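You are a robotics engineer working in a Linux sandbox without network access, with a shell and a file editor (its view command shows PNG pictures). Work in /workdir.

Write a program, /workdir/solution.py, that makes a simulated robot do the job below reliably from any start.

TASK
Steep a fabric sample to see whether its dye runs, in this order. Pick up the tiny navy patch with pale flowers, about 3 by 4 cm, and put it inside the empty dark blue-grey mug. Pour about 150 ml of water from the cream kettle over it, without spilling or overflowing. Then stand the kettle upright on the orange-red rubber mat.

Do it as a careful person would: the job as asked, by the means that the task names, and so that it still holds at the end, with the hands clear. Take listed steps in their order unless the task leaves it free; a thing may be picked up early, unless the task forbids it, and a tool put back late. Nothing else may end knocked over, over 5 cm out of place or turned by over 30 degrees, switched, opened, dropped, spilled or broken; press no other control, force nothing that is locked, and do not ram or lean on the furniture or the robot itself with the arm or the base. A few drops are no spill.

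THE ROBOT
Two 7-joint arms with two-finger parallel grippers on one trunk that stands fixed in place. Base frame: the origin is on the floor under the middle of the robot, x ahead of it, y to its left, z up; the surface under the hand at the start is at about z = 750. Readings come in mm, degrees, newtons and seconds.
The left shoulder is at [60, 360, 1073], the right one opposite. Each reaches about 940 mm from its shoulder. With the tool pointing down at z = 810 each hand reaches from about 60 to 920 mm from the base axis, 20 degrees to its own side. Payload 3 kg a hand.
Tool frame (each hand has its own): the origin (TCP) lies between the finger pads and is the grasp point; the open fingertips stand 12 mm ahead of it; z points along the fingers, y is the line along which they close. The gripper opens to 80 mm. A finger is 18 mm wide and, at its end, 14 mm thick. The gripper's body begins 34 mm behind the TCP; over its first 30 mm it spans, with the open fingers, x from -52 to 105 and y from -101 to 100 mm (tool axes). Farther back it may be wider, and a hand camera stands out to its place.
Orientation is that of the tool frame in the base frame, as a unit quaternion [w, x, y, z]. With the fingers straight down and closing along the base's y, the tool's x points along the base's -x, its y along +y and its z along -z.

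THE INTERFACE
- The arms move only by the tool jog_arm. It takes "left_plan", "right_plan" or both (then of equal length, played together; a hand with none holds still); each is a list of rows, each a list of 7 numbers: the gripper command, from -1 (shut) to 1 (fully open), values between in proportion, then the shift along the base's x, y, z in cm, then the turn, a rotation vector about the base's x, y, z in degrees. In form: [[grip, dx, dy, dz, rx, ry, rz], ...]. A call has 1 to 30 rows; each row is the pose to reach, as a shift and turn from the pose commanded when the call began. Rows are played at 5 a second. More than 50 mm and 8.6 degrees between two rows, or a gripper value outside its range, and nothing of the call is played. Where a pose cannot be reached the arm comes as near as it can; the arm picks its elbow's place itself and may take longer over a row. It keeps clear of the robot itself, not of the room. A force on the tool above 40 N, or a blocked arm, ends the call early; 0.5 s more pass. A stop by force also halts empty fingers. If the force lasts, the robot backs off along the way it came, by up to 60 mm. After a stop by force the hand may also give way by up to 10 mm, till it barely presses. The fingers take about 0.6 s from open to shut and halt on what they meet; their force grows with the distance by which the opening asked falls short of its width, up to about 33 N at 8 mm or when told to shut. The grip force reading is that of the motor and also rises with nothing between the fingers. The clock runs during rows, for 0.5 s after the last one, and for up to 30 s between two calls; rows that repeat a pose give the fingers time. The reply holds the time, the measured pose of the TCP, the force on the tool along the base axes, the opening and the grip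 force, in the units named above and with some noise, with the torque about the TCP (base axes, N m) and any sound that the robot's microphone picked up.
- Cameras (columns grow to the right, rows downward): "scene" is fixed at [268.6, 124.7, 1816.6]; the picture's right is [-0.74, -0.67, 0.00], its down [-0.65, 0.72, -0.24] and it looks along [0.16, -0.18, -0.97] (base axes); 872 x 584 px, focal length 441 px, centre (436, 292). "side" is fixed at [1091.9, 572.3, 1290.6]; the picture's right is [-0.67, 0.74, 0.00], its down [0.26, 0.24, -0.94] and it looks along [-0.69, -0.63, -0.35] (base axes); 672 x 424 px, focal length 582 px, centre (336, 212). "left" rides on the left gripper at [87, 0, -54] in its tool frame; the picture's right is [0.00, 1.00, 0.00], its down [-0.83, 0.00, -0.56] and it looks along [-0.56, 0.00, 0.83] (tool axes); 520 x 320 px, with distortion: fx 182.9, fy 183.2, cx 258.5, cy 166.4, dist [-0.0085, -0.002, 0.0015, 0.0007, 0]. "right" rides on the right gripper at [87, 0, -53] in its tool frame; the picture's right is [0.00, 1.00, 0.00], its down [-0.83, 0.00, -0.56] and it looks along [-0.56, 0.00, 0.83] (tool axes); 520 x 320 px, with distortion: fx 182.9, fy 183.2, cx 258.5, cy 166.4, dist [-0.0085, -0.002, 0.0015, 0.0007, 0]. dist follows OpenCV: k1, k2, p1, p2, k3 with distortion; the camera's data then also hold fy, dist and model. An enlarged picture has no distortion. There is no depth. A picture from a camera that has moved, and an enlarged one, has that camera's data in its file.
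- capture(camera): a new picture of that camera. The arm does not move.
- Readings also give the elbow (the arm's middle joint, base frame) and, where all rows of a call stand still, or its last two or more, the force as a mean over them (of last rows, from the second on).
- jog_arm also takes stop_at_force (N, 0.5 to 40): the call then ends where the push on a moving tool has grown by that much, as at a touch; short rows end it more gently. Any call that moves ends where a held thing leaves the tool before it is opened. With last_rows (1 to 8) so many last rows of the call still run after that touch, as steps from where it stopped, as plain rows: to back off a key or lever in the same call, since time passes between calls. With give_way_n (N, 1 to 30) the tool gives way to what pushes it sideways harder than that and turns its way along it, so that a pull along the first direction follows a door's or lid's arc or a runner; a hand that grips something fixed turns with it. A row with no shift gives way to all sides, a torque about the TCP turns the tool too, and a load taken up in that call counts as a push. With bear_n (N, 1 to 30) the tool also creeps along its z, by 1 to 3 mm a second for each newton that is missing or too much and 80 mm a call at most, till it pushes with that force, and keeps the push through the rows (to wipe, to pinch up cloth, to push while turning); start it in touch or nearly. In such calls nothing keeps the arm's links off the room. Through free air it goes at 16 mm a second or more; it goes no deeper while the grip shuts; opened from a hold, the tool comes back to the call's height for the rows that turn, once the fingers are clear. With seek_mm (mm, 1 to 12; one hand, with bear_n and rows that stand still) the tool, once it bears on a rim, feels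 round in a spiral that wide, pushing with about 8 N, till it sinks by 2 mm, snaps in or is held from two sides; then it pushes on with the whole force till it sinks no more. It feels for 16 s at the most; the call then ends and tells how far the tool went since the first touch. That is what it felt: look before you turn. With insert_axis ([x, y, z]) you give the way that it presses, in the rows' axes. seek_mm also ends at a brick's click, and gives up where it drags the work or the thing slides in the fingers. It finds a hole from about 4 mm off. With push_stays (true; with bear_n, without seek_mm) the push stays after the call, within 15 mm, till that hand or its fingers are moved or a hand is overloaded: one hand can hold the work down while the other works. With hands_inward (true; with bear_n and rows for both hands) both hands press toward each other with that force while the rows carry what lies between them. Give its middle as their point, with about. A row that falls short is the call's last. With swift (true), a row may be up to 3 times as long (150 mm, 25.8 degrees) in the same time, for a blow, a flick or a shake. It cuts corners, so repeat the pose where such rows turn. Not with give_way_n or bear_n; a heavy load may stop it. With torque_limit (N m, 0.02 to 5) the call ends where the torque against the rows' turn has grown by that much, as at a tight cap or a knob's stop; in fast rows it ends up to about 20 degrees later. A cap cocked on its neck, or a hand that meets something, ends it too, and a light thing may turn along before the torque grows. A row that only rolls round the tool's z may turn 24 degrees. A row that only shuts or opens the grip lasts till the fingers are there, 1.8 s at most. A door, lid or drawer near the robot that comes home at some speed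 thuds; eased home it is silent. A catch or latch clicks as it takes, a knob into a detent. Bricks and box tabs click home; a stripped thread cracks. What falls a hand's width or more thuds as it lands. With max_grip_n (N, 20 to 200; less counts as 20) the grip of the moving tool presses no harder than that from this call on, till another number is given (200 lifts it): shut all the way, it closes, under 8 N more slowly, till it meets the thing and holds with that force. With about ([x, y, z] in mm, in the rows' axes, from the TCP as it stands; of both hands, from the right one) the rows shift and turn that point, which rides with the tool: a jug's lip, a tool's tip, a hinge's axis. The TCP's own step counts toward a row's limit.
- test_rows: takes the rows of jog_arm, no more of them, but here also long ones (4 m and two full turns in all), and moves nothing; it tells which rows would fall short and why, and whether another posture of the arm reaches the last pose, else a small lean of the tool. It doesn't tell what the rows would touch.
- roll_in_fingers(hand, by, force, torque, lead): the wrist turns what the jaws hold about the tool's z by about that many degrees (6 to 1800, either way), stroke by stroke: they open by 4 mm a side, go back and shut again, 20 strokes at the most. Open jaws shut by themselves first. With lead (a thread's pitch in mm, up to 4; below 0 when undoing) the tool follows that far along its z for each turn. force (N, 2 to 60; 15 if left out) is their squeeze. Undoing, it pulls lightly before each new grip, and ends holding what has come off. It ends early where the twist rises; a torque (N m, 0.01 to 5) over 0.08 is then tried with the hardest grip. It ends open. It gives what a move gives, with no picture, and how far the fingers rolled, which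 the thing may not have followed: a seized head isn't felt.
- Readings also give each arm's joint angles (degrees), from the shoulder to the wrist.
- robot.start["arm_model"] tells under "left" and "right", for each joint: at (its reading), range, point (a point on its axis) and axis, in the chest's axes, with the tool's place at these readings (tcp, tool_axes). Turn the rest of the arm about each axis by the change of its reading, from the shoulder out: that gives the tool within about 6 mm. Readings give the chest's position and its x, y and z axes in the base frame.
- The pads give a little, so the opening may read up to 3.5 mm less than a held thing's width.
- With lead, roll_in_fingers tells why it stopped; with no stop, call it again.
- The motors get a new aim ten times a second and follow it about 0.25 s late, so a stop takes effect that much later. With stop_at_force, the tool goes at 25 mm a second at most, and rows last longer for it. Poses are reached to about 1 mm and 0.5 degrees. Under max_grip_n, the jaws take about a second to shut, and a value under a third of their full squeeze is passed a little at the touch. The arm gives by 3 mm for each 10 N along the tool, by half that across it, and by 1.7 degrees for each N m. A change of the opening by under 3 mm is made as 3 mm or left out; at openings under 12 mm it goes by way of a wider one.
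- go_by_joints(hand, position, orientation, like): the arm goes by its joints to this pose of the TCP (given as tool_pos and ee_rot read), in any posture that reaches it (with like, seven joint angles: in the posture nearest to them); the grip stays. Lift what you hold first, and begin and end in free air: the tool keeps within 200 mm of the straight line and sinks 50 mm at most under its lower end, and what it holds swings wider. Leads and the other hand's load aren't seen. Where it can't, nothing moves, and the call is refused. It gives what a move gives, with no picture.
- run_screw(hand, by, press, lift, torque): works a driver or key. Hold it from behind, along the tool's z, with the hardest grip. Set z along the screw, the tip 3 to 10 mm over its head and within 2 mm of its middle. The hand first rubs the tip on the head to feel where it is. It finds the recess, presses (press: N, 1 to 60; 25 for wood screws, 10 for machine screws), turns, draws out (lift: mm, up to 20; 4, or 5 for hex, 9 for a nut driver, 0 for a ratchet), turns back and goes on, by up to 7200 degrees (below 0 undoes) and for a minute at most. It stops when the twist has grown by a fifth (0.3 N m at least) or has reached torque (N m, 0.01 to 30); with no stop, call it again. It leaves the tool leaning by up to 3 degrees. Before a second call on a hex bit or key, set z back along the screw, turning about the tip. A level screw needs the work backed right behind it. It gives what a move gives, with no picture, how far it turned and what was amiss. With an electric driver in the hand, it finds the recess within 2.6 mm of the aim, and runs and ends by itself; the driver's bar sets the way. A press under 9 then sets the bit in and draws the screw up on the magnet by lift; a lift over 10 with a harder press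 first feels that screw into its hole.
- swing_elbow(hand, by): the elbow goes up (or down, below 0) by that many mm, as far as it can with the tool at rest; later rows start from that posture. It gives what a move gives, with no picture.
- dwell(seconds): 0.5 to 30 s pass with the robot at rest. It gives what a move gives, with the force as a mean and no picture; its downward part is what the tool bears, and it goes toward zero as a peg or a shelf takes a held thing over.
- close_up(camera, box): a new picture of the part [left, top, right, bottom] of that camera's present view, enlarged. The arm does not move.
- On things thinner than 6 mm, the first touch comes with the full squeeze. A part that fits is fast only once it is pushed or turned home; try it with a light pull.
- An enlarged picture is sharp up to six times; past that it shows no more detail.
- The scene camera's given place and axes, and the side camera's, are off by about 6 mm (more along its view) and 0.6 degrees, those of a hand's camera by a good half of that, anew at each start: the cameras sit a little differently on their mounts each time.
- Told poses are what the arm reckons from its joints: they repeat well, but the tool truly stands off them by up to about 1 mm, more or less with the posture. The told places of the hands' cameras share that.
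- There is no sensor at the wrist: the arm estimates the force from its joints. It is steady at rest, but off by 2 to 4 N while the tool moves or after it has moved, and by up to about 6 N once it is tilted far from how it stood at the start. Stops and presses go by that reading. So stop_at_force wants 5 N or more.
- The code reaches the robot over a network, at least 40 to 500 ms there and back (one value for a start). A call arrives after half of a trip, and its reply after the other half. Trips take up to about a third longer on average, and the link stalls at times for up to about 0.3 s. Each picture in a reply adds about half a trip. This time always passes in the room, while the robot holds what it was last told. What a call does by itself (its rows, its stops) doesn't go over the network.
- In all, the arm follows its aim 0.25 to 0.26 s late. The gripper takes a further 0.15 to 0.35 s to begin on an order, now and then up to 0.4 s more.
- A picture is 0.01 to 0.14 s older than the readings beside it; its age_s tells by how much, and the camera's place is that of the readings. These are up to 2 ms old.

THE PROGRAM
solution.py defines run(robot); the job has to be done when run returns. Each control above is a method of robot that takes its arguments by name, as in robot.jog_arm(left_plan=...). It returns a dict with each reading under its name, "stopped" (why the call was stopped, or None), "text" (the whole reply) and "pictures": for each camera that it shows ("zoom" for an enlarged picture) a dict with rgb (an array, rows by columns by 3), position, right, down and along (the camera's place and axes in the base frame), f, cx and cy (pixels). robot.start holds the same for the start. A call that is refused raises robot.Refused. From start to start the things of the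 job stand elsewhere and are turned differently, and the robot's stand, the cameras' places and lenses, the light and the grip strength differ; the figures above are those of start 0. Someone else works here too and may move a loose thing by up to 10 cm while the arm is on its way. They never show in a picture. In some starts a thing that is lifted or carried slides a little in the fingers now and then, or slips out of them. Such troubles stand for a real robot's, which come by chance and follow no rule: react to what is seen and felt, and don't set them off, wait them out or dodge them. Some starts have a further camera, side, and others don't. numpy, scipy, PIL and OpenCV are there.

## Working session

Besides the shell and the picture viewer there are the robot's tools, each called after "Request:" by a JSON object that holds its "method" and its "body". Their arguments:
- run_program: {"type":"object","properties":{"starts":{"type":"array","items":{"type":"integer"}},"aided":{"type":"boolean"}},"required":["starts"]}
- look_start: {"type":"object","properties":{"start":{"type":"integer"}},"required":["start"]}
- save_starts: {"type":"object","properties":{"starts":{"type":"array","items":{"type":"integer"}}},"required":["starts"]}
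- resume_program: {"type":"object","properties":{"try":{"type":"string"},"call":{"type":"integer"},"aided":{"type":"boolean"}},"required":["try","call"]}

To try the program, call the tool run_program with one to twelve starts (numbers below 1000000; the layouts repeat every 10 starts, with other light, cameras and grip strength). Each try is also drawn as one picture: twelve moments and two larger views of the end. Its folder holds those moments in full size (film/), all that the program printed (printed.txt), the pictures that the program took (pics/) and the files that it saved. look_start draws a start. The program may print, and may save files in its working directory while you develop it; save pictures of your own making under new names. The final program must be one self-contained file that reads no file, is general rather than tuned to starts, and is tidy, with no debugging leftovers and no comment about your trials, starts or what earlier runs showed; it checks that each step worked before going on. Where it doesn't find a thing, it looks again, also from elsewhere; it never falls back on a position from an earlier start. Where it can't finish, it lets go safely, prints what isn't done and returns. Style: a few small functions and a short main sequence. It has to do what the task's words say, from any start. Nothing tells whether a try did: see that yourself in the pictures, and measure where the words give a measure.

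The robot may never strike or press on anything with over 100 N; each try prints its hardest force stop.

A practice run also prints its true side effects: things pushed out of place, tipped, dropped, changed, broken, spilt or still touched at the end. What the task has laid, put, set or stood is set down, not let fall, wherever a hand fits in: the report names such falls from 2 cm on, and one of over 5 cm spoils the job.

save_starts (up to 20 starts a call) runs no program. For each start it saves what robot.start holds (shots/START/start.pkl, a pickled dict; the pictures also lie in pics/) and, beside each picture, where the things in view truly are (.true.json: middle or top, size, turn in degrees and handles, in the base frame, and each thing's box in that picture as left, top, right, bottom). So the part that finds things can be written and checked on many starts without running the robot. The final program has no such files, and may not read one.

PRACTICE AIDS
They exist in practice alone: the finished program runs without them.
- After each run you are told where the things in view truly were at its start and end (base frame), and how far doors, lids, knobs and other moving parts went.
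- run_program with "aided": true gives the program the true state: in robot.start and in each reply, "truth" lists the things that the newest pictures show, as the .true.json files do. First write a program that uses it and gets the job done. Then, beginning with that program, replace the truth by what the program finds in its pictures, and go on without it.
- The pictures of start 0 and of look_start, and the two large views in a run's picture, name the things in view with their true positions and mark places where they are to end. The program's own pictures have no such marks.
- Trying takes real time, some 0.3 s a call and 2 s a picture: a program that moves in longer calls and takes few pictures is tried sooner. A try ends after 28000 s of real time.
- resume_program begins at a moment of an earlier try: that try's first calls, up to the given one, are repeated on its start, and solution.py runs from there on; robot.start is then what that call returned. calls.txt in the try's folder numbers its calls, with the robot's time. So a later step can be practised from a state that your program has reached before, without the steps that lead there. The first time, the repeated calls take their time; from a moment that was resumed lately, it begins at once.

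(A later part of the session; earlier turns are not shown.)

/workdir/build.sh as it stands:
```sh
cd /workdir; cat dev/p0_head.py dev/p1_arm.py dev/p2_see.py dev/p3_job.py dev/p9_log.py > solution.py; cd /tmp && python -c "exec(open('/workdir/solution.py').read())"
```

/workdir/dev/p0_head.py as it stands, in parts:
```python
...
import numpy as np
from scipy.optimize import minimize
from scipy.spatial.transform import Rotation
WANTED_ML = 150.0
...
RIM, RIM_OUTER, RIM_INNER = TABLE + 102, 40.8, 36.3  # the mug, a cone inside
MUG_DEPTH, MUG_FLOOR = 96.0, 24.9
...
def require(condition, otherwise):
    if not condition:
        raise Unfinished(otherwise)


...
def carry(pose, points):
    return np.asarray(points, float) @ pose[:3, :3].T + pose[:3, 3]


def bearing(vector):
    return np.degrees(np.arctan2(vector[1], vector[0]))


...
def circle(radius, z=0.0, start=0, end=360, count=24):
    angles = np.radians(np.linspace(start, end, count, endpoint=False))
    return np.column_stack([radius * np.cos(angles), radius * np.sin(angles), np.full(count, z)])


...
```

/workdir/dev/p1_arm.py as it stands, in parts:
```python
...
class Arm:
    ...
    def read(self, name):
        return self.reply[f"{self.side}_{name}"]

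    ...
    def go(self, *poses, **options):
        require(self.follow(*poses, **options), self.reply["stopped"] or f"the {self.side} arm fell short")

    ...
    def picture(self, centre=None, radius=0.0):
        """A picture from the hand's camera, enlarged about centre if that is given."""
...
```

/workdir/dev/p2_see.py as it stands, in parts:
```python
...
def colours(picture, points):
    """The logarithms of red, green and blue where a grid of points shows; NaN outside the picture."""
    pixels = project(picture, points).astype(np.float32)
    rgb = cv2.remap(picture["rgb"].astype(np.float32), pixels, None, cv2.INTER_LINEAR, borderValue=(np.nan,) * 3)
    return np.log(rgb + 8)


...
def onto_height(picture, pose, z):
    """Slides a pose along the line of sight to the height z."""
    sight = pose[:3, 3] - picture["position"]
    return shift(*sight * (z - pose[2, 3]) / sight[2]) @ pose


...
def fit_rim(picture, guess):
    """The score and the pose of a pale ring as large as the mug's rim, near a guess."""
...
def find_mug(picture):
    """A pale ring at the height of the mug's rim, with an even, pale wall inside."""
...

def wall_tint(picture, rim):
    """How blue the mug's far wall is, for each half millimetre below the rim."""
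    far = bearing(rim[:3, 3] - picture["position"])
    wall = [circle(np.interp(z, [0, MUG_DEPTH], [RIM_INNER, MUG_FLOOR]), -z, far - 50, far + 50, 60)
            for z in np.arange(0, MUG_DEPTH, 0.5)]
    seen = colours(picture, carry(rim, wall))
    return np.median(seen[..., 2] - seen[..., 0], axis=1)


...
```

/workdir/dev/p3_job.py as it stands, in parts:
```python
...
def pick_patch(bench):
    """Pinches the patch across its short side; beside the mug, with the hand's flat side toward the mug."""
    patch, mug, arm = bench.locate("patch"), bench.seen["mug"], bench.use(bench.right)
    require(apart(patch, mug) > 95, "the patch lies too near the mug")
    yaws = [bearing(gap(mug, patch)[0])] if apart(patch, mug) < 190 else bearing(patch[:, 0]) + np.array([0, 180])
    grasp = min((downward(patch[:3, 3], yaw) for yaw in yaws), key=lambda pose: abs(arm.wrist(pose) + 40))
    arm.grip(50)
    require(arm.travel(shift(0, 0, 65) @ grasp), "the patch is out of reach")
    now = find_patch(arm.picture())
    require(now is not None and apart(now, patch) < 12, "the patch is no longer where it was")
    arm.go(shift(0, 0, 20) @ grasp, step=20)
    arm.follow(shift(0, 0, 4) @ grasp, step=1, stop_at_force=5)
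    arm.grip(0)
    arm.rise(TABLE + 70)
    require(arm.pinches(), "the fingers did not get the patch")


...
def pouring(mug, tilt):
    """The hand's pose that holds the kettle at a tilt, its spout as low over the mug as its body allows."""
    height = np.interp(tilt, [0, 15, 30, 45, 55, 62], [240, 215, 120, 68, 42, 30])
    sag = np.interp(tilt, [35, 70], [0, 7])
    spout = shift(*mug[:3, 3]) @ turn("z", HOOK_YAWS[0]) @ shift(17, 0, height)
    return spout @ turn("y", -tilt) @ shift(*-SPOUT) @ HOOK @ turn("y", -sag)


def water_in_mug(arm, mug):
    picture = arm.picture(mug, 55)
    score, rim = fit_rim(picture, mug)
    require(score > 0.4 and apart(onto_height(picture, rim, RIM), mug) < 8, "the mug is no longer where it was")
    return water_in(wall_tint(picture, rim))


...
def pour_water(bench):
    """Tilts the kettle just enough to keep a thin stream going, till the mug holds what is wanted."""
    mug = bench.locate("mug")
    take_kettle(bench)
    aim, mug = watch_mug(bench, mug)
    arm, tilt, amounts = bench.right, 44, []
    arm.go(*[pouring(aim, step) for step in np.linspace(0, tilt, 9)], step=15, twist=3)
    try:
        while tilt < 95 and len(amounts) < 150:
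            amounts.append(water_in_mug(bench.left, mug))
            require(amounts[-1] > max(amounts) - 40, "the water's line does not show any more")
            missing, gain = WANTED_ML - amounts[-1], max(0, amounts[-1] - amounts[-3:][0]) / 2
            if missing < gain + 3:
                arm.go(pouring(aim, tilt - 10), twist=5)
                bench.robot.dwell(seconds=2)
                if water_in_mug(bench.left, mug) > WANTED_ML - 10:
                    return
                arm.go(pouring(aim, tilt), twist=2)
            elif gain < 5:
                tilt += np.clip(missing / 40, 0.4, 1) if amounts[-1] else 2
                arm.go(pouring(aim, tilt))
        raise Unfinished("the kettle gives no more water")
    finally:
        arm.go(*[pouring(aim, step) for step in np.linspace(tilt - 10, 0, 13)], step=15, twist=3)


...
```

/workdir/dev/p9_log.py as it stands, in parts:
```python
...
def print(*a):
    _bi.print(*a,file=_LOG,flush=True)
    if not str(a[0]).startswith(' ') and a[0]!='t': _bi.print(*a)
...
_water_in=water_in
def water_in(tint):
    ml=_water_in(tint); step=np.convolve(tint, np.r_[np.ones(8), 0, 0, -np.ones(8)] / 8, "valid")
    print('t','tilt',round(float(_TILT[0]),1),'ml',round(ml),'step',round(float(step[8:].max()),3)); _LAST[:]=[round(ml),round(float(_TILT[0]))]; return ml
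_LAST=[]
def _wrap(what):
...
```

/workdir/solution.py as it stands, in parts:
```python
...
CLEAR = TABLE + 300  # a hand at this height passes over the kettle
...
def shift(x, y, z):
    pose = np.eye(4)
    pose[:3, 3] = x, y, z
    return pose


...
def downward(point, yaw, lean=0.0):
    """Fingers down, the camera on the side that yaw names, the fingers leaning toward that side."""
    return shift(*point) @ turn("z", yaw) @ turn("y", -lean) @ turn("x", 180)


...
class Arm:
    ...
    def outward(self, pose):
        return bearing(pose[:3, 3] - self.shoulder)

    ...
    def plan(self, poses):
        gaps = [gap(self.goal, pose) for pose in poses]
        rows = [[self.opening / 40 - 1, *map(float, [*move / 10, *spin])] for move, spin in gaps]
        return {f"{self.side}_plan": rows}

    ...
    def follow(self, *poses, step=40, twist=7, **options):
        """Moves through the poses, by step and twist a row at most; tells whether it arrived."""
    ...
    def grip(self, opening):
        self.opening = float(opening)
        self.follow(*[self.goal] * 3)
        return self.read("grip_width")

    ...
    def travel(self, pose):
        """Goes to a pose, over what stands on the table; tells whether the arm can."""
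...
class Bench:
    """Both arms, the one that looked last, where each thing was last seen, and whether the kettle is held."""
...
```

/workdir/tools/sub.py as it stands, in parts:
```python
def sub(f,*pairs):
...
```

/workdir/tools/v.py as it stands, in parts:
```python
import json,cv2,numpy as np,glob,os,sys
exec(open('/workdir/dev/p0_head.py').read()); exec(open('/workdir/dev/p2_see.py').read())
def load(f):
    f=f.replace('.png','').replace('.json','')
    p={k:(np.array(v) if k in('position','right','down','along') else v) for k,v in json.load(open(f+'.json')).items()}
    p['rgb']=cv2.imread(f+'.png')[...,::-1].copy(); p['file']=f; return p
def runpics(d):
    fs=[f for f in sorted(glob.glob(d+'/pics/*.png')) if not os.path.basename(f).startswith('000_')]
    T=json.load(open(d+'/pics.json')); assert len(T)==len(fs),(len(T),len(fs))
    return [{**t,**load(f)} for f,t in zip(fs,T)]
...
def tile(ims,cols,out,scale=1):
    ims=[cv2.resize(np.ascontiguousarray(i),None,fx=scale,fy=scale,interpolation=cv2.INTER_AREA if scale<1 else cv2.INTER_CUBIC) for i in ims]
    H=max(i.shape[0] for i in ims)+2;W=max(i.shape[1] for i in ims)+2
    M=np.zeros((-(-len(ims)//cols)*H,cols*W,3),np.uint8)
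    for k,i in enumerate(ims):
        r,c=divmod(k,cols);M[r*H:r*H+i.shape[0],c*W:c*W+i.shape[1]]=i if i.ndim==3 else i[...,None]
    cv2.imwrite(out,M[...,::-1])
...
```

Request:
{"method": "run_program", "body": {"starts": [40,41,42,43,44,45,46,47,48,49]}}

```text
start 40: the program ran to its end; ended at 249 s after 168 calls; force stops 0; side effects: none; picture: runs/012_start40/film.png
truly, at the start (base frame, mm): navy floral patch middle [519.0, -230.0, 753.0], its own corners [[530.0, -249.0, 752.0], [510.0, -248.0, 751.0], [507.0, -234.0, 754.0], [527.0, -248.0, 753.0]], 63% lying open; grey mug middle [787.0, -143.0, 801.0], turned -80.0 degrees; kettle middle [390.0, 260.0, 848.0], turned 120.0 degrees; iron rest top [370.0, -60.0, 756.0], turned -90.0 degrees; kettle lid middle [404.0, 236.0, 949.0], turned to -0.0 degrees (shut 0.0, open 82.0); glue brush middle [764.0, 141.0, 828.0], turned -148.0 degrees; black pen middle [756.0, 134.0, 821.0], turned -146.0 degrees; thick grey marker middle [772.0, 149.0, 818.0], turned -146.0 degrees; white fabric pen middle [783.0, 163.0, 818.0], turned -146.0 degrees; glue brush middle [794.0, 119.0, 828.0], turned -146.0 degrees; pen cup middle [783.0, 136.0, 820.0], turned -160.0 degrees; black pen middle [767.0, 115.0, 814.0], turned -146.0 degrees; grey marker middle [789.0, 141.0, 819.0], turned -146.0 degrees; white fineliner middle [794.0, 159.0, 813.0], turned -147.0 degrees; grey brush pen middle [789.0, 110.0, 816.0], turned -146.0 degrees; black pen middle [809.0, 143.0, 815.0], turned -146.0 degrees
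truly, at the end (base frame, mm): navy floral patch middle [780.0, -123.0, 764.0], its own corners [[798.0, -133.0, 763.0], [792.0, -136.0, 757.0], [781.0, -128.0, 759.0], [791.0, -138.0, 768.0]], 41% lying open; grey mug middle [787.0, -143.0, 801.0], turned -80.0 degrees; kettle middle [380.0, -83.0, 854.0], turned -66.0 degrees; iron rest top [370.0, -60.0, 756.0], turned -90.0 degrees
truly, parts that move: kettle lid turns from 0 (shut) to 82 (open) degrees: -0 at the start, -0 to -0 on the way, -0 at the end; kettle switch turns from 0 (shut) to 14 (open) degrees: -0 at the start, -0 to -0 on the way, 0 at the end
Done.
settled 145 69

start 41: the program ran to its end; ended at 199 s after 143 calls; force stops 0; side effects: none; picture: runs/012_start41/film.png
truly, at the start (base frame, mm): navy floral patch middle [520.0, -280.0, 753.0], its own corners [[530.0, -299.0, 752.0], [510.0, -298.0, 751.0], [507.0, -283.0, 754.0], [527.0, -298.0, 753.0]], 63% lying open; grey mug middle [787.0, -193.0, 801.0], turned -80.0 degrees; kettle middle [420.0, 192.0, 848.0], turned -105.0 degrees; iron rest top [370.0, -110.0, 756.0], turned -90.0 degrees; kettle lid middle [428.0, 219.0, 949.0], turned to -0.0 degrees (shut 0.0, open 82.0); glue brush middle [764.0, 92.0, 828.0], turned -148.0 degrees; black pen middle [756.0, 84.0, 821.0], turned -146.0 degrees; thick grey marker middle [772.0, 99.0, 818.0], turned -146.0 degrees; kettle switch middle [320.0, 194.0, 772.0], turned to -0.0 degrees (shut 0.0, open 14.0); black pen middle [767.0, 65.0, 814.0], turned -146.0 degrees; white fabric pen middle [783.0, 114.0, 818.0], turned -146.0 degrees; pen cup middle [783.0, 86.0, 820.0], turned -160.0 degrees; glue brush middle [794.0, 69.0, 828.0], turned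 -146.0 degrees; grey marker middle [788.0, 91.0, 819.0], turned -146.0 degrees; grey brush pen middle [789.0, 60.0, 816.0], turned -146.0 degrees; white fineliner middle [794.0, 109.0, 813.0], turned -147.0 degrees
truly, at the end (base frame, mm): navy floral patch middle [776.0, -177.0, 763.0], its own corners [[777.0, -157.0, 763.0], [775.0, -159.0, 757.0], [774.0, -172.0, 758.0], [785.0, -161.0, 762.0]], 45% lying open; grey mug middle [787.0, -193.0, 801.0], turned -80.0 degrees; kettle middle [391.0, -130.0, 854.0], turned -66.0 degrees; iron rest top [370.0, -110.0, 756.0], turned -90.0 degrees
truly, parts that move: kettle lid turns from 0 (shut) to 82 (open) degrees: -0 at the start, -0 to -0 on the way, -0 at the end; kettle switch turns from 0 (shut) to 14 (open) degrees: -0 at the start, -0 to -0 on the way, 0 at the end
Done.
settled 140 74

start 42: the program ran to its end; ended at 342 s after 260 calls; force stops 0; side effects: none; picture: runs/012_start42/film.png
truly, at the start (base frame, mm): navy floral patch middle [520.0, -280.0, 753.0], its own corners [[530.0, -299.0, 752.0], [510.0, -298.0, 751.0], [507.0, -283.0, 754.0], [527.0, -298.0, 753.0]], 63% lying open; grey mug middle [787.0, -193.0, 801.0], turned -80.0 degrees; kettle middle [416.0, 235.0, 848.0], turned 64.0 degrees; iron rest top [370.0, -110.0, 756.0], turned -90.0 degrees; kettle lid middle [403.0, 210.0, 949.0], turned to -0.0 degrees (shut 0.0, open 82.0); kettle switch middle [513.0, 215.0, 772.0], turned to -0.0 degrees (shut 0.0, open 14.0); blue mountain fabric middle [697.0, -277.0, 755.0], its own corners [[766.0, -351.0, 751.0], [661.0, -379.0, 751.0], [630.0, -204.0, 760.0], [768.0, -344.0, 760.0]], 28% lying open; glue brush middle [764.0, 92.0, 828.0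], turned -148.0 degrees; black pen middle [756.0, 84.0, 821.0], turned -146.0 degrees; thick grey marker middle [772.0, 99.0, 818.0], turned -146.0 degrees; black pen middle [767.0, 65.0, 814.0], turned -146.0 degrees; white fabric pen middle [783.0, 114.0, 818.0], turned -146.0 degrees; pen cup middle [783.0, 86.0, 820.0], turned -160.0 degrees; glue brush middle [794.0, 69.0, 828.0], turned -146.0 degrees; grey marker middle [788.0, 91.0, 819.0], turned -146.0 degrees; grey brush pen middle [789.0, 60.0, 816.0], turned -146.0 degrees
truly, at the end (base frame, mm): navy floral patch middle [790.0, -169.0, 764.0], its own corners [[806.0, -180.0, 759.0], [796.0, -187.0, 760.0], [789.0, -176.0, 761.0], [803.0, -182.0, 769.0]], 38% lying open; grey mug middle [787.0, -193.0, 801.0], turned -80.0 degrees; kettle middle [385.0, -135.0, 854.0], turned -66.0 degrees; iron rest top [370.0, -110.0, 756.0], turned -90.0 degrees
truly, parts that move: kettle lid turns from 0 (shut) to 82 (open) degrees: -0 at the start, -0 to -0 on the way, -0 at the end; kettle switch turns from 0 (shut) to 14 (open) degrees: -0 at the start, -0 to -0 on the way, 0 at the end
pour_water: the water's line does not show any more
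Done.
settled 145 71

start 43: the program ran to its end; ended at 279 s after 153 calls; force stops 1, the hardest at 40 N; side effects: none; picture: runs/012_start43/film.png
truly, at the start (base frame, mm): navy floral patch middle [519.0, -230.0, 753.0], its own corners [[530.0, -249.0, 752.0], [510.0, -248.0, 751.0], [507.0, -234.0, 754.0], [527.0, -248.0, 753.0]], 63% lying open; grey mug middle [787.0, -143.0, 801.0], turned -80.0 degrees; kettle middle [376.0, 339.0, 848.0], turned 180.0 degrees; iron rest top [370.0, -60.0, 756.0], turned -90.0 degrees; kettle lid middle [404.0, 338.0, 949.0], turned to -0.0 degrees (shut 0.0, open 82.0); blue mountain fabric middle [697.0, -227.0, 755.0], its own corners [[766.0, -301.0, 751.0], [661.0, -330.0, 751.0], [630.0, -154.0, 760.0], [768.0, -294.0, 760.0]], 28% lying open
truly, at the end (base frame, mm): navy floral patch middle [779.0, -129.0, 763.0], its own corners [[796.0, -141.0, 763.0], [792.0, -141.0, 757.0], [780.0, -133.0, 757.0], [787.0, -146.0, 766.0]], 46% lying open; grey mug middle [787.0, -143.0, 801.0], turned -80.0 degrees; kettle middle [380.0, -89.0, 854.0], turned -65.0 degrees; iron rest top [370.0, -60.0, 756.0], turned -90.0 degrees
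truly, parts that move: kettle lid turns from 0 (shut) to 82 (open) degrees: -0 at the start, -0 to -0 on the way, -0 at the end; kettle switch turns from 0 (shut) to 14 (open) degrees: -0 at the start, -0 to -0 on the way, 0 at the end
Done.
settled 142 70

start 44: the program ran to its end; ended at 217 s after 151 calls; force stops 0; side effects: none; picture: runs/012_start44/film.png
truly, at the start (base frame, mm): navy floral patch middle [519.0, -230.0, 753.0], its own corners [[530.0, -249.0, 752.0], [510.0, -248.0, 751.0], [507.0, -234.0, 754.0], [527.0, -248.0, 753.0]], 63% lying open; grey mug middle [787.0, -143.0, 801.0], turned -80.0 degrees; kettle middle [356.0, 338.0, 848.0], turned -167.0 degrees; iron rest top [370.0, -60.0, 756.0], turned -90.0 degrees; kettle lid middle [383.0, 344.0, 949.0], turned to -0.0 degrees (shut 0.0, open 82.0); glue brush middle [764.0, 141.0, 828.0], turned -148.0 degrees; black pen middle [756.0, 134.0, 821.0], turned -146.0 degrees; thick grey marker middle [772.0, 149.0, 818.0], turned -146.0 degrees; white fabric pen middle [783.0, 163.0, 818.0], turned -146.0 degrees; pen cup middle [783.0, 136.0, 820.0], turned -160.0 degrees; black pen middle [767.0, 115.0, 814.0], turned -146.0 degrees; blue mountain fabric middle [697.0, -227.0, 755.0], its own corners [[766.0, -301.0, 751.0], [661.0, -330.0, 751.0], [630.0, -154.0, 760.0], [768.0, -294.0, 760.0]], 28% lying open; grey marker middle [789.0, 141.0, 819.0], turned -146.0 degrees; glue brush middle [794.0, 119.0, 828.0], turned -146.0 degrees; white fineliner middle [794.0, 159.0, 813.0], turned -147.0 degrees
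truly, at the end (base frame, mm): navy floral patch middle [782.0, -129.0, 764.0], its own corners [[799.0, -141.0, 763.0], [793.0, -142.0, 757.0], [783.0, -133.0, 758.0], [791.0, -146.0, 767.0]], 41% lying open; grey mug middle [787.0, -143.0, 801.0], turned -80.0 degrees; kettle middle [383.0, -80.0, 854.0], turned -66.0 degrees; iron rest top [370.0, -60.0, 756.0], turned -90.0 degrees
truly, parts that move: kettle lid turns from 0 (shut) to 82 (open) degrees: -0 at the start, -0 to -0 on the way, -0 at the end; kettle switch turns from 0 (shut) to 14 (open) degrees: -0 at the start, -0 to -0 on the way, 0 at the end
Done.
settled 146 70

start 45: the program ran to its end; ended at 207 s after 157 calls; force stops 0; side effects: none; picture: runs/012_start45/film.png
truly, at the start (base frame, mm): navy floral patch middle [519.0, -230.0, 753.0], its own corners [[530.0, -249.0, 752.0], [510.0, -248.0, 751.0], [507.0, -234.0, 754.0], [527.0, -248.0, 753.0]], 63% lying open; grey mug middle [787.0, -143.0, 801.0], turned -80.0 degrees; kettle middle [373.0, 355.0, 848.0], turned -178.0 degrees; iron rest top [370.0, -60.0, 756.0], turned -90.0 degrees; kettle lid middle [401.0, 355.0, 949.0], turned to -0.0 degrees (shut 0.0, open 82.0); glue brush middle [764.0, 141.0, 828.0], turned -148.0 degrees; black pen middle [756.0, 134.0, 821.0], turned -146.0 degrees; thick grey marker middle [772.0, 149.0, 818.0], turned -146.0 degrees; white fabric pen middle [783.0, 163.0, 818.0], turned -146.0 degrees; black pen middle [767.0, 115.0, 814.0], turned -146.0 degrees; pen cup middle [783.0, 136.0, 820.0], turned -160.0 degrees; grey marker middle [789.0, 141.0, 819.0], turned -146.0 degrees; glue brush middle [794.0, 119.0, 828.0], turned -146.0 degrees; white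 fineliner middle [794.0, 159.0, 813.0], turned -147.0 degrees; grey brush pen middle [789.0, 110.0, 816.0], turned -146.0 degrees; black pen middle [809.0, 143.0, 815.0], turned -146.0 degrees
truly, at the end (base frame, mm): navy floral patch middle [777.0, -127.0, 763.0], its own corners [[796.0, -133.0, 764.0], [793.0, -134.0, 757.0], [780.0, -129.0, 757.0], [789.0, -141.0, 766.0]], 47% lying open; grey mug middle [787.0, -143.0, 801.0], turned -80.0 degrees; kettle middle [384.0, -84.0, 854.0], turned -66.0 degrees; iron rest top [370.0, -60.0, 756.0], turned -90.0 degrees
truly, parts that move: kettle lid turns from 0 (shut) to 82 (open) degrees: -0 at the start, -0 to -0 on the way, -0 at the end; kettle switch turns from 0 (shut) to 14 (open) degrees: -0 at the start, -0 to -0 on the way, 0 at the end
Done.
settled 145 74

start 46: the program ran to its end; ended at 197 s after 143 calls; force stops 0; side effects: none; picture: runs/012_start46/film.png
truly, at the start (base frame, mm): navy floral patch middle [520.0, -180.0, 753.0], its own corners [[530.0, -199.0, 752.0], [510.0, -198.0, 751.0], [507.0, -184.0, 754.0], [527.0, -198.0, 753.0]], 63% lying open; grey mug middle [787.0, -93.0, 801.0], turned -80.0 degrees; kettle middle [432.0, 338.0, 848.0], turned -101.0 degrees; iron rest top [370.0, -10.0, 756.0], turned -90.0 degrees; kettle lid middle [438.0, 365.0, 949.0], turned to -0.0 degrees (shut 0.0, open 82.0); glue brush middle [764.0, 191.0, 828.0], turned -148.0 degrees; black pen middle [756.0, 184.0, 821.0], turned -146.0 degrees; thick grey marker middle [772.0, 199.0, 818.0], turned -146.0 degrees; black pen middle [767.0, 165.0, 814.0], turned -146.0 degrees; pen cup middle [783.0, 186.0, 820.0], turned -160.0 degrees; white fabric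 pen middle [783.0, 213.0, 818.0], turned -146.0 degrees; glue brush middle [794.0, 169.0, 828.0], turned -146.0 degrees; grey marker middle [789.0, 191.0, 819.0], turned -146.0 degrees; grey brush pen middle [789.0, 160.0, 816.0], turned -146.0 degrees; white fineliner middle [794.0, 209.0, 813.0], turned -147.0 degrees; green felt pen middle [806.0, 172.0, 817.0], turned -146.0 degrees
truly, at the end (base frame, mm): navy floral patch middle [780.0, -73.0, 764.0], its own corners [[796.0, -84.0, 762.0], [790.0, -87.0, 757.0], [780.0, -79.0, 760.0], [790.0, -88.0, 769.0]], 40% lying open; grey mug middle [787.0, -93.0, 801.0], turned -80.0 degrees; kettle middle [387.0, -37.0, 854.0], turned -65.0 degrees; iron rest top [370.0, -10.0, 756.0], turned -90.0 degrees
truly, parts that move: kettle lid turns from 0 (shut) to 82 (open) degrees: -0 at the start, -0 to -0 on the way, -0 at the end; kettle switch turns from 0 (shut) to 14 (open) degrees: -0 at the start, -0 to -0 on the way, 0 at the end
Done.
settled 146 70

start 47: the program ran to its end; ended at 251 s after 152 calls; force stops 0; side effects: none; picture: runs/012_start47/film.png
truly, at the start (base frame, mm): navy floral patch middle [520.0, -180.0, 753.0], its own corners [[530.0, -199.0, 752.0], [510.0, -198.0, 751.0], [507.0, -183.0, 754.0], [527.0, -198.0, 753.0]], 63% lying open; grey mug middle [787.0, -93.0, 801.0], turned -80.0 degrees; kettle middle [426.0, 308.0, 848.0], turned -114.0 degrees; iron rest top [370.0, -10.0, 756.0], turned -90.0 degrees; kettle lid middle [438.0, 334.0, 949.0], turned to -0.0 degrees (shut 0.0, open 82.0); glue brush middle [764.0, 192.0, 828.0], turned -148.0 degrees; black pen middle [756.0, 184.0, 821.0], turned -146.0 degrees; thick grey marker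 middle [772.0, 199.0, 818.0], turned -146.0 degrees; black pen middle [767.0, 165.0, 814.0], turned -146.0 degrees; pen cup middle [783.0, 186.0, 820.0], turned -160.0 degrees; white fabric pen middle [783.0, 214.0, 818.0], turned -146.0 degrees; glue brush middle [794.0, 169.0, 828.0], turned -146.0 degrees; grey marker middle [788.0, 191.0, 819.0], turned -146.0 degrees; grey brush pen middle [789.0, 160.0, 816.0], turned -146.0 degrees; white fineliner middle [794.0, 209.0, 813.0], turned -147.0 degrees; green felt pen middle [806.0, 172.0, 817.0], turned -146.0 degrees
truly, at the end (base frame, mm): navy floral patch middle [777.0, -77.0, 763.0], its own corners [[796.0, -81.0, 764.0], [794.0, -83.0, 757.0], [780.0, -80.0, 757.0], [790.0, -90.0, 766.0]], 45% lying open; grey mug middle [787.0, -93.0, 801.0], turned -80.0 degrees; kettle middle [384.0, -37.0, 854.0], turned -65.0 degrees; iron rest top [370.0, -10.0, 756.0], turned -90.0 degrees
truly, parts that move: kettle lid turns from 0 (shut) to 82 (open) degrees: -0 at the start, -0 to -0 on the way, -0 at the end; kettle switch turns from 0 (shut) to 14 (open) degrees: -0 at the start, -0 to -0 on the way, 0 at the end
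Done.
settled 145 68

start 48: the program ran to its end; ended at 228 s after 152 calls; force stops 0; side effects: none; picture: runs/012_start48/film.png
truly, at the start (base frame, mm): navy floral patch middle [520.0, -230.0, 753.0], its own corners [[530.0, -249.0, 752.0], [510.0, -248.0, 751.0], [507.0, -233.0, 754.0], [527.0, -248.0, 753.0]], 63% lying open; grey mug middle [787.0, -143.0, 801.0], turned -80.0 degrees; kettle middle [327.0, 200.0, 848.0], turned -167.0 degrees; iron rest top [370.0, -60.0, 756.0], turned -90.0 degrees; kettle lid middle [355.0, 206.0, 949.0], turned to -0.0 degrees (shut 0.0, open 82.0); blue mountain fabric middle [697.0, -227.0, 755.0], its own corners [[766.0, -301.0, 751.0], [661.0, -329.0, 751.0], [630.0, -154.0, 760.0], [768.0, -294.0, 760.0]], 28% lying open; glue brush middle [764.0, 142.0, 828.0], turned -148.0 degrees; black pen middle [756.0, 134.0, 821.0], turned -146.0 degrees
truly, at the end (base frame, mm): navy floral patch middle [771.0, -126.0, 774.0], its own corners [[773.0, -107.0, 766.0], [768.0, -112.0, 762.0], [767.0, -124.0, 768.0], [780.0, -115.0, 761.0]], 36% lying open; grey mug middle [787.0, -143.0, 801.0], turned -80.0 degrees; kettle middle [387.0, -86.0, 854.0], turned -66.0 degrees; iron rest top [370.0, -60.0, 756.0], turned -90.0 degrees
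truly, parts that move: kettle lid turns from 0 (shut) to 82 (open) degrees: -0 at the start, -0 to -0 on the way, -0 at the end; kettle switch turns from 0 (shut) to 14 (open) degrees: -0 at the start, -0 to -0 on the way, 0 at the end
Done.
settled 146 71

start 49: the program ran to its end; ended at 207 s after 155 calls; force stops 0; side effects: none; picture: runs/012_start49/film.png
truly, at the start (base frame, mm): navy floral patch middle [520.0, -180.0, 753.0], its own corners [[530.0, -199.0, 752.0], [510.0, -198.0, 751.0], [507.0, -184.0, 754.0], [527.0, -198.0, 753.0]], 63% lying open; grey mug middle [787.0, -93.0, 801.0], turned -80.0 degrees; kettle middle [321.0, 371.0, 848.0], turned -7.0 degrees; iron rest top [370.0, -10.0, 756.0], turned -90.0 degrees; glue brush middle [764.0, 191.0, 828.0], turned -148.0 degrees; black pen middle [756.0, 184.0, 821.0], turned -146.0 degrees; thick grey marker middle [772.0, 199.0, 818.0], turned -146.0 degrees; kettle lid middle [294.0, 375.0, 949.0], turned to -0.0 degrees (shut 0.0, open 82.0); black pen middle [767.0, 165.0, 814.0], turned -146.0 degrees; white fabric pen middle [783.0, 213.0, 818.0], turned -146.0 degrees; pen cup middle [783.0, 186.0, 820.0], turned -160.0 degrees; glue brush middle [794.0, 169.0, 828.0], turned -146.0 degrees; grey marker middle [789.0, 191.0, 819.0], turned -146.0 degrees; grey brush pen middle [789.0, 160.0, 816.0], turned -146.0 degrees; white fineliner middle [794.0, 209.0, 813.0], turned -147.0 degrees; green felt pen middle [806.0, 172.0, 817.0], turned -146.0 degrees
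truly, at the end (base frame, mm): navy floral patch middle [783.0, -71.0, 764.0], its own corners [[800.0, -82.0, 763.0], [794.0, -84.0, 757.0], [783.0, -76.0, 758.0], [792.0, -87.0, 768.0]], 42% lying open; grey mug middle [787.0, -93.0, 801.0], turned -80.0 degrees; kettle middle [389.0, -37.0, 854.0], turned -66.0 degrees; iron rest top [370.0, -10.0, 756.0], turned -90.0 degrees
truly, parts that move: kettle lid turns from 0 (shut) to 82 (open) degrees: -0 at the start, -0 to -0 on the way, -0 at the end; kettle switch turns from 0 (shut) to 14 (open) degrees: -0 at the start, -0 to -0 on the way, 0 at the end
Done.
settled 145 72
```

```bash
cd /workdir && for s in 40 41 42 43 44 45 46 47 48 49; do echo -n "$s: "; grep "^t tilt" runs/012_start$s/log.txt | awk '$5>0||$7>0.025{printf "%s:%s(%s) ",$3,$5,$7}'| sed 's/\.0:/:/g; s/(0\.1[0-9]*)//g'; echo; done; grep -B3 -A3 "40 N\|above 40\|force on the tool [^c]" runs/012_start43/log.txt | cut -c1-330 | head -20
```

```text
40: 74:23 74:25 74:25 75:49 75:50 75:50 76:58 77:70 77:77 77:84 77:86 78:96 78:103 78:110 78:111 79:132 79:140 69:137 79:151 69:145 
41: 78:17(0.049) 78:13(0.089) 78:19(0.094) 79:31 79:36 79:41 79:43 80:49 81:70 81:73 81:73 82:96 82:99 82:106 83:122 83:122 83:125 83.6:135 83.6:142 73.6:140 
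42: 78:16(0.059) 78:0(0.029) 80:55(0.067) 80:88 80:60 81:101(0.095) 81:0(0.039) 44:97 45:99 46:97 47:97 48:99 49:99 50:99 51:99 52:99 53:103 54:99 55:100 56:99 57:100 58:99 59:100 60:103 61:97 62:99 63:103 64:100 65:104 66:103 67:97 68:99 69:96 70:100 71:99 72:99 73:99 74:100 75:97 76:99 77:97 78:111 78:107 79:111 80:119 80:120 80.7:125 81.3:137 81.3:142 71.3:145 
43: 76:18 76:27 76:35 76:39 76:45 77:55 77:64 77:68 77:68 78:73 79:101 79:106 79:111 79:111 80:122 80:128 80:131 80.4:145 70.4:142 
44: 76:19 76:23 76:35 76:35 76:39 77:60 77:68 77:68 78:74 79:111 79:116 79:119 79.8:131 79.8:135 79.8:135 80.2:149 70.2:146 
45: 78:16(0.083) 78:22 78:18(0.093) 79:43 79:47 79:47 80:74 80:77 80:76 81:86 82:97 82:106 82:109 82:111 83:125 83:125 83:126 83.6:138 83.6:145 73.6:145 
46: 74:14(0.065) 74:12(0.093) 74:15(0.095) 75:17(0.069) 76:34 76:40 76:46 76:46 77:57 77:64 77:72 77:73 78:84 78:94 78:92 79:106 79:110 79:114 79.9:126 79.9:135 79.9:135 80.3:148 70.3:146 
47: 72:9(0.071) 73:20 73:21 73:24 74:36 74:40 74:42 75:62 75:64 75:70 76:86 76:90 76:96 77:111 77:119 77:123 77:126 77.6:131 78.1:143 68.1:145 
48: 76:9(0.059) 77:42(0.098) 77:47 77:52 78:76 78:74 78:81 79:92 79:101 79:103 79:106 80:120 80:125 80:128 80.6:138 80.6:140 80.6:145 70.6:146 
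49: 78:22(0.097) 78:34 78:35 78:35 79:67 79:70 79:67 80:84 80:88 80:93 81:106 81:109 81:114 81.9:131 81.9:132 81.9:137 82.3:151 72.3:145 
19 pic 4 right put_patch_in_mug>pick_patch None
   FIND patch [1.0, 0.04, 0.0] ([522.0, -232.0], 85) err None
20 40.6 put_patch_in_mug>pick_patch r [523, -229, 774] F [0, 0, 1] w 50.0 q [15, 24, 1, 139, -1, 16, -74]
21 44.3 put_patch_in_mug>pick_patch r [523, -229, 762] F [0, -1, 2] w 50.0 q [15, 26, 1, 139, -1, 15, -74] stops so far: 1, the hardest at 40 N stopped in row 13 (right hand): the force on the tool passed its limit at 40 N (the readings are from after the stop); the commanded pose is now the measured one
22 46.7 put_patch_in_mug>pick_patch>grip r [523, -229, 763] F [0, -1, 2] w 2.8 q [15, 26, 1, 139, -1, 15, -74] stops so far: 1, the hardest at 40 N
23 48.1 put_patch_in_mug>pick_patch>rise r [522, -228, 820] F [1, -1, -1] w 2.8 q [14, 17, 1, 141, -1, 22, -74] stops so far: 1, the hardest at 40 N
24 50.8 put_patch_in_mug>drop_in_mug>hover_over_mug>travel>rise r [522, -229, 1050] F [-1, -1, 1] w 2.8 q [13, -10, 2, 133, 0, 57, -75] stops so far: 1, the hardest at 40 N
25 54.3 put_patch_in_mug>drop_in_mug>hover_over_mug>travel>swing r [787, -126, 1050] F [-1, -1, 1] w 2.8 q [17, 45, 2, 54, -2, 80, -99] stops so far: 1, the hardest at 40 N
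26 test put_patch_in_mug>drop_in_mug>hover_over_mug>travel every row is in reach
27 56.6 put_patch_in_mug>drop_in_mug>hover_over_mug>travel r [787, -126, 923] F [0, 0, 1] w 2.8 q [16, 49, 3, 66, -2, 64, -99] stops so far: 1, the hardest at 40 N
28 pic 5 right put_patch_in_mug>drop_in_mug>hover_over_mug None
   FIND mug [0.8, 0.14, 0.13] ([788.0, -128.0], 0) err None
29 59.7 put_patch_in_mug>drop_in_mug>hover_over_mug r [787, -128, 872] F [-2, -2, 2] w 2.8 q [16, 53, 3, 68, -2, 60, -99] stops so far: 1, the hardest at 40 N
30 62.6 put_patch_in_mug>drop_in_mug r [788, -128, 828] F [-2, 1, 1] w 2.8 q [17, 57, 1, 67, -1, 56, -100] stops so far: 1, the hardest at 40 N
31 63.9 put_patch_in_mug>drop_in_mug r [788, -128, 828] F [-2, 1, 1] w 2.8 q [17, 57, 1, 67, -1, 56, -100] stops so far: 1, the hardest at 40 N
32 65.9 put_patch_in_mug>drop_in_mug>grip r [788, -128, 828] F [-2, 1, 1] w 12.0 q [17, 57, 1, 67, -1, 56, -100] stops so far: 1, the hardest at 40 N
33 67.2 put_patch_in_mug>drop_in_mug r [787, -128, 841] F [-1, 0, 0] w 12.0 q [17, 55, 1, 67, -1, 57, -100] stops so far: 1, the hardest at 40 N
34 69.4 put_patch_in_mug>drop_in_mug>grip r [787, -128, 840] F [0, 0, 0] w 21.8 q [17, 56, 1, 67, -1, 58, -99] stops so far: 1, the hardest at 40 N
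35 71.0 put_patch_in_mug>drop_in_mug r [787, -128, 864] F [0, 0, 0] w 21.8 q [17, 54, 1, 67, -1, 60, -99] stops so far: 1, the hardest at 40 N
36 73.0 put_patch_in_mug>drop_in_mug>grip r [787, -127, 864] F [0, 0, 0] w 37.8 q [17, 54, 1, 67, -1, 60, -99] stops so far: 1, the hardest at 40 N
```

```bash
cd /workdir && cat > /tmp/a.py <<'E'
exec(open('/workdir/tools/v.py').read())
P=[p for p in runpics('/workdir/runs/012_start42') if 'water_in_mug' in p['who']]
ims=[]
g=find_mug(P[0])
for p in P[16:25]+P[-3:]:
    s,f=fit_rim(p,g); t=wall_tint(p,f)
    im=p['rgb'][30:300,130:400].copy()
    pl=np.full((270,100,3),255,np.uint8)
    for k,v in enumerate(t): cv2.circle(pl,(int(np.clip(50+(v-np.median(t[:40]))*200,0,99)),int(20+k*1.25)),1,(0,0,0),-1)
    ims.append(np.hstack([im,pl]))
tile(ims,4,'view/w.png',0.95)
E
python /tmp/a.py
```

```text
(no output)
```

View /workdir/view/w.png

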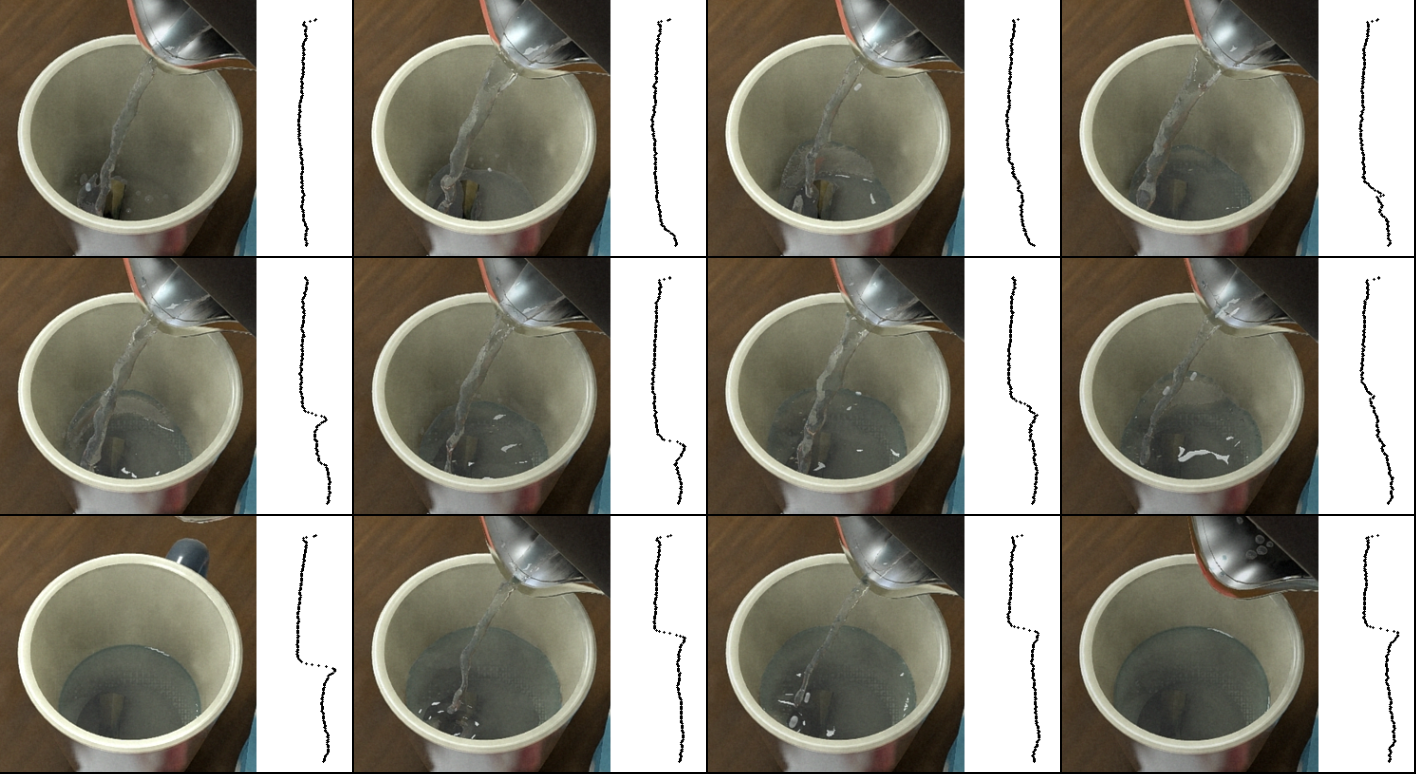

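```bash
cd /workdir && cat > /tmp/a.py <<'E'
exec(open('/workdir/tools/v.py').read())
import pickle
from multiprocessing import Pool
def job(d):
    P=[p for p in runpics(d) if 'water_in_mug' in p['who']]
    if not P: return d,[]
    g=find_mug(P[0]); out=[]
    for p in P:
        s,f=fit_rim(p,g); out.append((s,wall_tint(p,f),(onto_height(p,f,RIM)-g)[:2,3]))
    return d,out
with Pool(2) as pool: R=pool.map(job,sorted(glob.glob('/workdir/runs/01[012]_*')))
pickle.dump(R,open('/tmp/tints.pkl','wb'))
E
OMP_NUM_THREADS=1 python /tmp/a.py; cat > /tmp/b.py <<'E'
exec(open('/workdir/tools/v.py').read())
import pickle
R=pickle.load(open('/tmp/tints.pkl','rb'))
def new(tint,th=0.06):
    smooth=np.convolve(tint[8:],np.ones(5)/5,'valid')
    rise=smooth-np.minimum.accumulate(smooth)
    wet=rise>th
    if not wet.any(): return 0,rise.max(),0
    k=np.argmax(wet); height=MUG_DEPTH-(k+10)/2
    radius = np.interp(height, [0, MUG_DEPTH], [MUG_FLOOR, RIM_INNER])
    return np.pi * height * (radius ** 2 + radius * MUG_FLOOR + MUG_FLOOR ** 2) / 3000,rise.max(),rise[:max(1,k-12)].max()
for d,out in R:
    if not out: continue
    old=[water_in(t) for s,t,_ in out]; N=[new(t) for s,t,_ in out]
    k=next(i for i,o in enumerate(old) if o>0)
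    print(d[-2:],'rim',round(min(o[0] for o in out),2),'off',max(np.hypot(*o[2]) for o in out).round(1),'dry',round(max(n[1] for n in N[:k-2]),3),'wetmin',round(min(n[1] for n in N[k+2:]),3),'last',round(N[-1][1],3),'above',round(max(n[2] for n in N[k+2:]),3),' '.join(f"{o:.0f}/{n[0]:.0f}" for i,(o,n) in enumerate(zip(old,N)) if abs(o-n[0])>5 or i==len(N)-1))
E
python /tmp/b.py
```

```text
23 rim 0.79 off 0.8 dry 0.014 wetmin 0.157 last 0.177 above 0.014 151/150
24 rim 0.78 off 1.4 dry 0.028 wetmin 0.152 last 0.178 above 0.013 156/157
30 rim 0.77 off 1.0 dry 0.045 wetmin 0.154 last 0.17 above 0.016 159/158
36 rim 0.77 off 0.9 dry 0.059 wetmin 0.147 last 0.167 above 0.023 156/155
37 rim 0.8 off 1.2 dry 0.045 wetmin 0.155 last 0.173 above 0.02 169/168
38 rim 0.63 off 1.4 dry 0.064 wetmin 0.159 last 0.18 above 0.033 0/8 0/8 0/15 159/160
39 rim 0.79 off 1.1 dry 0.027 wetmin 0.162 last 0.187 above 0.02 154/155
40 rim 0.77 off 1.5 dry 0.041 wetmin 0.159 last 0.188 above 0.018 145/147
41 rim 0.77 off 1.6 dry 0.025 wetmin 0.136 last 0.182 above 0.021 140/141
42 rim 0.79 off 1.7 dry 0.036 wetmin 0.148 last 0.177 above 0.044 0/60 0/95 143/144
43 rim 0.79 off 0.9 dry 0.038 wetmin 0.16 last 0.174 above 0.015 142/142
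44 rim 0.76 off 1.5 dry 0.049 wetmin 0.155 last 0.174 above 0.009 146/146
45 rim 0.79 off 1.5 dry 0.031 wetmin 0.149 last 0.183 above 0.017 145/144
46 rim 0.79 off 0.9 dry 0.044 wetmin 0.129 last 0.172 above 0.027 148/147
47 rim 0.8 off 1.6 dry 0.036 wetmin 0.157 last 0.181 above 0.012 9/4 145/146
48 rim 0.79 off 1.2 dry 0.026 wetmin 0.149 last 0.175 above 0.015 146/147
49 rim 0.77 off 1.0 dry 0.046 wetmin 0.153 last 0.179 above 0.024 145/146
```

```bash
cd /workdir && cat > /tmp/e.py <<'E'
exec(open('/workdir/tools/sub.py').read())
sub('dev/p2_see.py',
 (("def wall_tint",None),'''def water_in(picture, rim):
    """The ml in the mug below the line where its far wall turns bluer; none if there is no such line."""
    depths, far = np.arange(5, MUG_DEPTH, 0.5), bearing(rim[:3, 3] - picture["position"])
    radii = np.interp(depths, [0, MUG_DEPTH], [RIM_INNER, MUG_FLOOR])
    seen = colours(picture, carry(rim, [circle(r, -z, far - 50, far + 50, 60) for r, z in zip(radii, depths)]))
    tint = uniform_filter1d(np.median(seen[..., 2] - seen[..., 0], axis=1), 5)
    wet = np.logical_or.accumulate(tint > np.minimum.accumulate(tint) + 0.08)
    return np.sum(np.pi * radii[wet] ** 2 * 0.5) / 1000
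'''))
sub('dev/p0_head.py',("from scipy.optimize","from scipy.ndimage import uniform_filter1d\nfrom scipy.optimize"))
sub('dev/p3_job.py',
 ("water_in(wall_tint(picture, rim))","water_in(picture, rim)"),
 ("step=1, stop_at_force=5","step=0.6, stop_at_force=5"),
 (("            require(amounts[-1] > max","                arm.go(pouring(aim, tilt - 10)"),'''            require(max(amounts[-3:]) > max(amounts) - 50, "the water's line does not show any more")
            missing, gain = WANTED_ML - amounts[-1], np.ptp(amounts[-3:]) / 2
            if missing < gain:
'''),
 ("> WANTED_ML - 10:","> WANTED_ML - 8:"),
 ("if amounts[-1] else 2","if max(amounts) else 2"))
sub('dev/p9_log.py',
 (("def water_in(tint):","_LAST=[]"),'''def water_in(picture,rim):
    ml=_water_in(picture,rim)
    print('t','tilt',round(float(_TILT[0]),1),'ml',round(ml)); _LAST[:]=[round(ml),round(float(_TILT[0]))]; return ml
'''))
E
python /tmp/e.py && sh build.sh && cat > /tmp/a.py <<'E'
exec(open('/workdir/tools/v.py').read())
for d in ('011_start38','012_start42'):
    P=[p for p in runpics('/workdir/runs/'+d) if 'water_in_mug' in p['who']]
    g=find_mug(P[0]); print([round(water_in(p,fit_rim(p,g)[1])) for p in P[8:28]+P[-4:]])
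E
python /tmp/a.py; for s in 40 41 42 43 44 45 46 47 48 49; do grep "FIND kettle" runs/012_start$s/log.txt | sed -e 's/ err None//; s/ *FIND kettle//; s/\.0\([],]\)/\1/g' | paste -sd'|'; done; grep -h stands runs/012*/log.txt | grep -v pic | tr -d '[]' | awk '{if($2<m||!m)m=$2; d=sqrt($3*$3+$4*$4); if(d>D)D=d; a=$5<0?-$5:$5; if(a>A)A=a}END{print m,D,A}'
```

```text
[0, 0, 0, 0, 0, 0, 31, 42, 35, 54, 62, 72, 71, 75, 82, 86, 102, 111, 111, 129, 138, 135, 152, 160]
[0, 0, 0, 0, 0, 0, 0, 0, 0, 13, 46, 51, 88, 60, 101, 84, 98, 98, 98, 98, 124, 136, 143, 143]
 [2.34, 1.15] ([406, 232], 122)| [2.67, 1.35] ([401, 231], 121)| [2.63, 1.36] ([394, 228], -109)| [2.67, 1.38] ([388, 231], -83)
 [2.64, 0.81] ([421, 219], -104)| [2.58, 1.34] ([428, 227], -104)
 [2.6, 1.07] ([395, 218], 64)| [2.69, 1.4] ([402, 206], 64)| [2.68, 1.38] ([400, 204], -81)| [2.69, 1.38] ([402, 205], -81)
 [2.59, 1.23, 0.91] ([397, 337], 180)| [2.57, 1.55, 1.31] ([408, 335], -180)| [2.6, 1.54, 1.28] ([408, 329], -82)
 [2.6, 1.19] ([389, 336], -167)| [2.63, 1.34, 1.27] ([379, 346], -168)| [2.65, 1.32, 1.24] ([374, 355], -82)
 [2.55] ([402, 357], -179)| [2.53, 1.52, 1.29] ([404, 356], -176)| [2.59, 1.47, 1.25] ([403, 352], -83)
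 [2.56] ([445, 364], -101)| [2.65, 1.32, 1.19] ([438, 371], -101)
 [2.48, 0.82] ([451, 357], -115)| [2.61, 1.29] ([438, 333], -113)| [2.6, 1.38, 1.19] ([437, 334], -82)
 [2.51, 1.01] ([354, 216], -167)| [2.56, 1.46] ([354, 205], -168)| [2.6, 1.45] ([352, 209], -81)
 [2.35, 0.8] ([317, 373], -6)| [2.21] ([289, 372], -5)| [2.28] ([288, 369], -81)
0.76 11.9206 2.4
```

```bash
cd /workdir && cat > dev/p8_trouble.py <<'E'

def _layout(robot):
    k=[t for t in robot.start['truth'] if t['name']=='kettle']
    if not k: return None
    k=k[0]; L=[(390,260),(420,192),(416,235),(376,339),(356,338),(373,355),(432,338),(426,308),(327,200),(321,371)]
    return int(np.argmin([np.hypot(k['centre'][0]-x,k['centre'][1]-y) for x,y in L]))
def _fool(plan):
    """the n-th locate of a thing gives a place that is off, as if the thing were moved right after"""
    loc=Bench.locate; count={}
    def locate(self,name):
        p=loc(self,name); count[name]=count.get(name,0)+1
        d=plan.get((name,count[name]))
        if d is not None:
            print('FOOL',name,count[name],d); p=shift(*d,0)@p; self.seen[name]=p
        return p
    Bench.locate=locate
def _drop(shares):
    hover=hover_over_mug; shares=list(shares)
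    def h(bench):
        if shares:
            f=shares.pop(0); arm=bench.right; arm.rise(CLEAR)
            to=shift(*(bench.seen['mug'][:3,3]-arm.goal[:3,3])*[f,f,0])@arm.goal
            arm.go(to); arm.grip(20); arm.grip(0); print('DROP',to[:2,3].round())
        return hover(bench)
    globals()['hover_over_mug']=h
def _scramble(robot,d):
    b=Bench(robot); mug=b.locate('mug'); arm=b.right
    g=downward(mug[:3,3]+[0,0,-14],280+arm.outward(mug)); g=shift(*-38*g[:3,1]*np.sign(g[0,1]))@g
    arm.grip(30); arm.travel(shift(0,0,60)@g); arm.go(g,step=10); arm.grip(0)
    arm.follow(shift(0,0,15)@g,shift(*d,15)@g,shift(*d,0.5)@g,step=8); arm.grip(30); arm.rise(CLEAR); print('SCRAMBLED',d)
_run2=run
def run(robot):
    n=_layout(robot); print('layout',n)
    what=SCENES.get(n,SCENES.get(None))
    if 'scramble' in what: _scramble(robot,what['scramble'])
    if 'fool' in what: _fool(what['fool'])
    if 'drop' in what: _drop(what['drop'])
    _run2(robot)
E
cat > trouble.sh <<'E'
cd /workdir; sh build.sh; cat dev/p8_trouble.py dev/scenes.py >> solution.py
E
cat > dev/scenes.py <<'E'
SCENES={
0:dict(fool={('patch',1):(-40,80),('mug',2):(-60,-70),('kettle',1):(70,-60),('mat',1):(30,-80)}),
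1:dict(scramble=(40,-90),drop=[0.0]),
6:dict(fool={('mug',1):(20,90),('mug',4):(-30,90),('kettle',1):(-20,90),('kettle',2):(0,-40)}),
7:dict(scramble=(0,100),drop=[0.25]),
3:dict(drop=[0.6]),
5:dict(scramble=(95,0)),
None:{}}
E
sh trouble.sh
```

```text
(no output)
```

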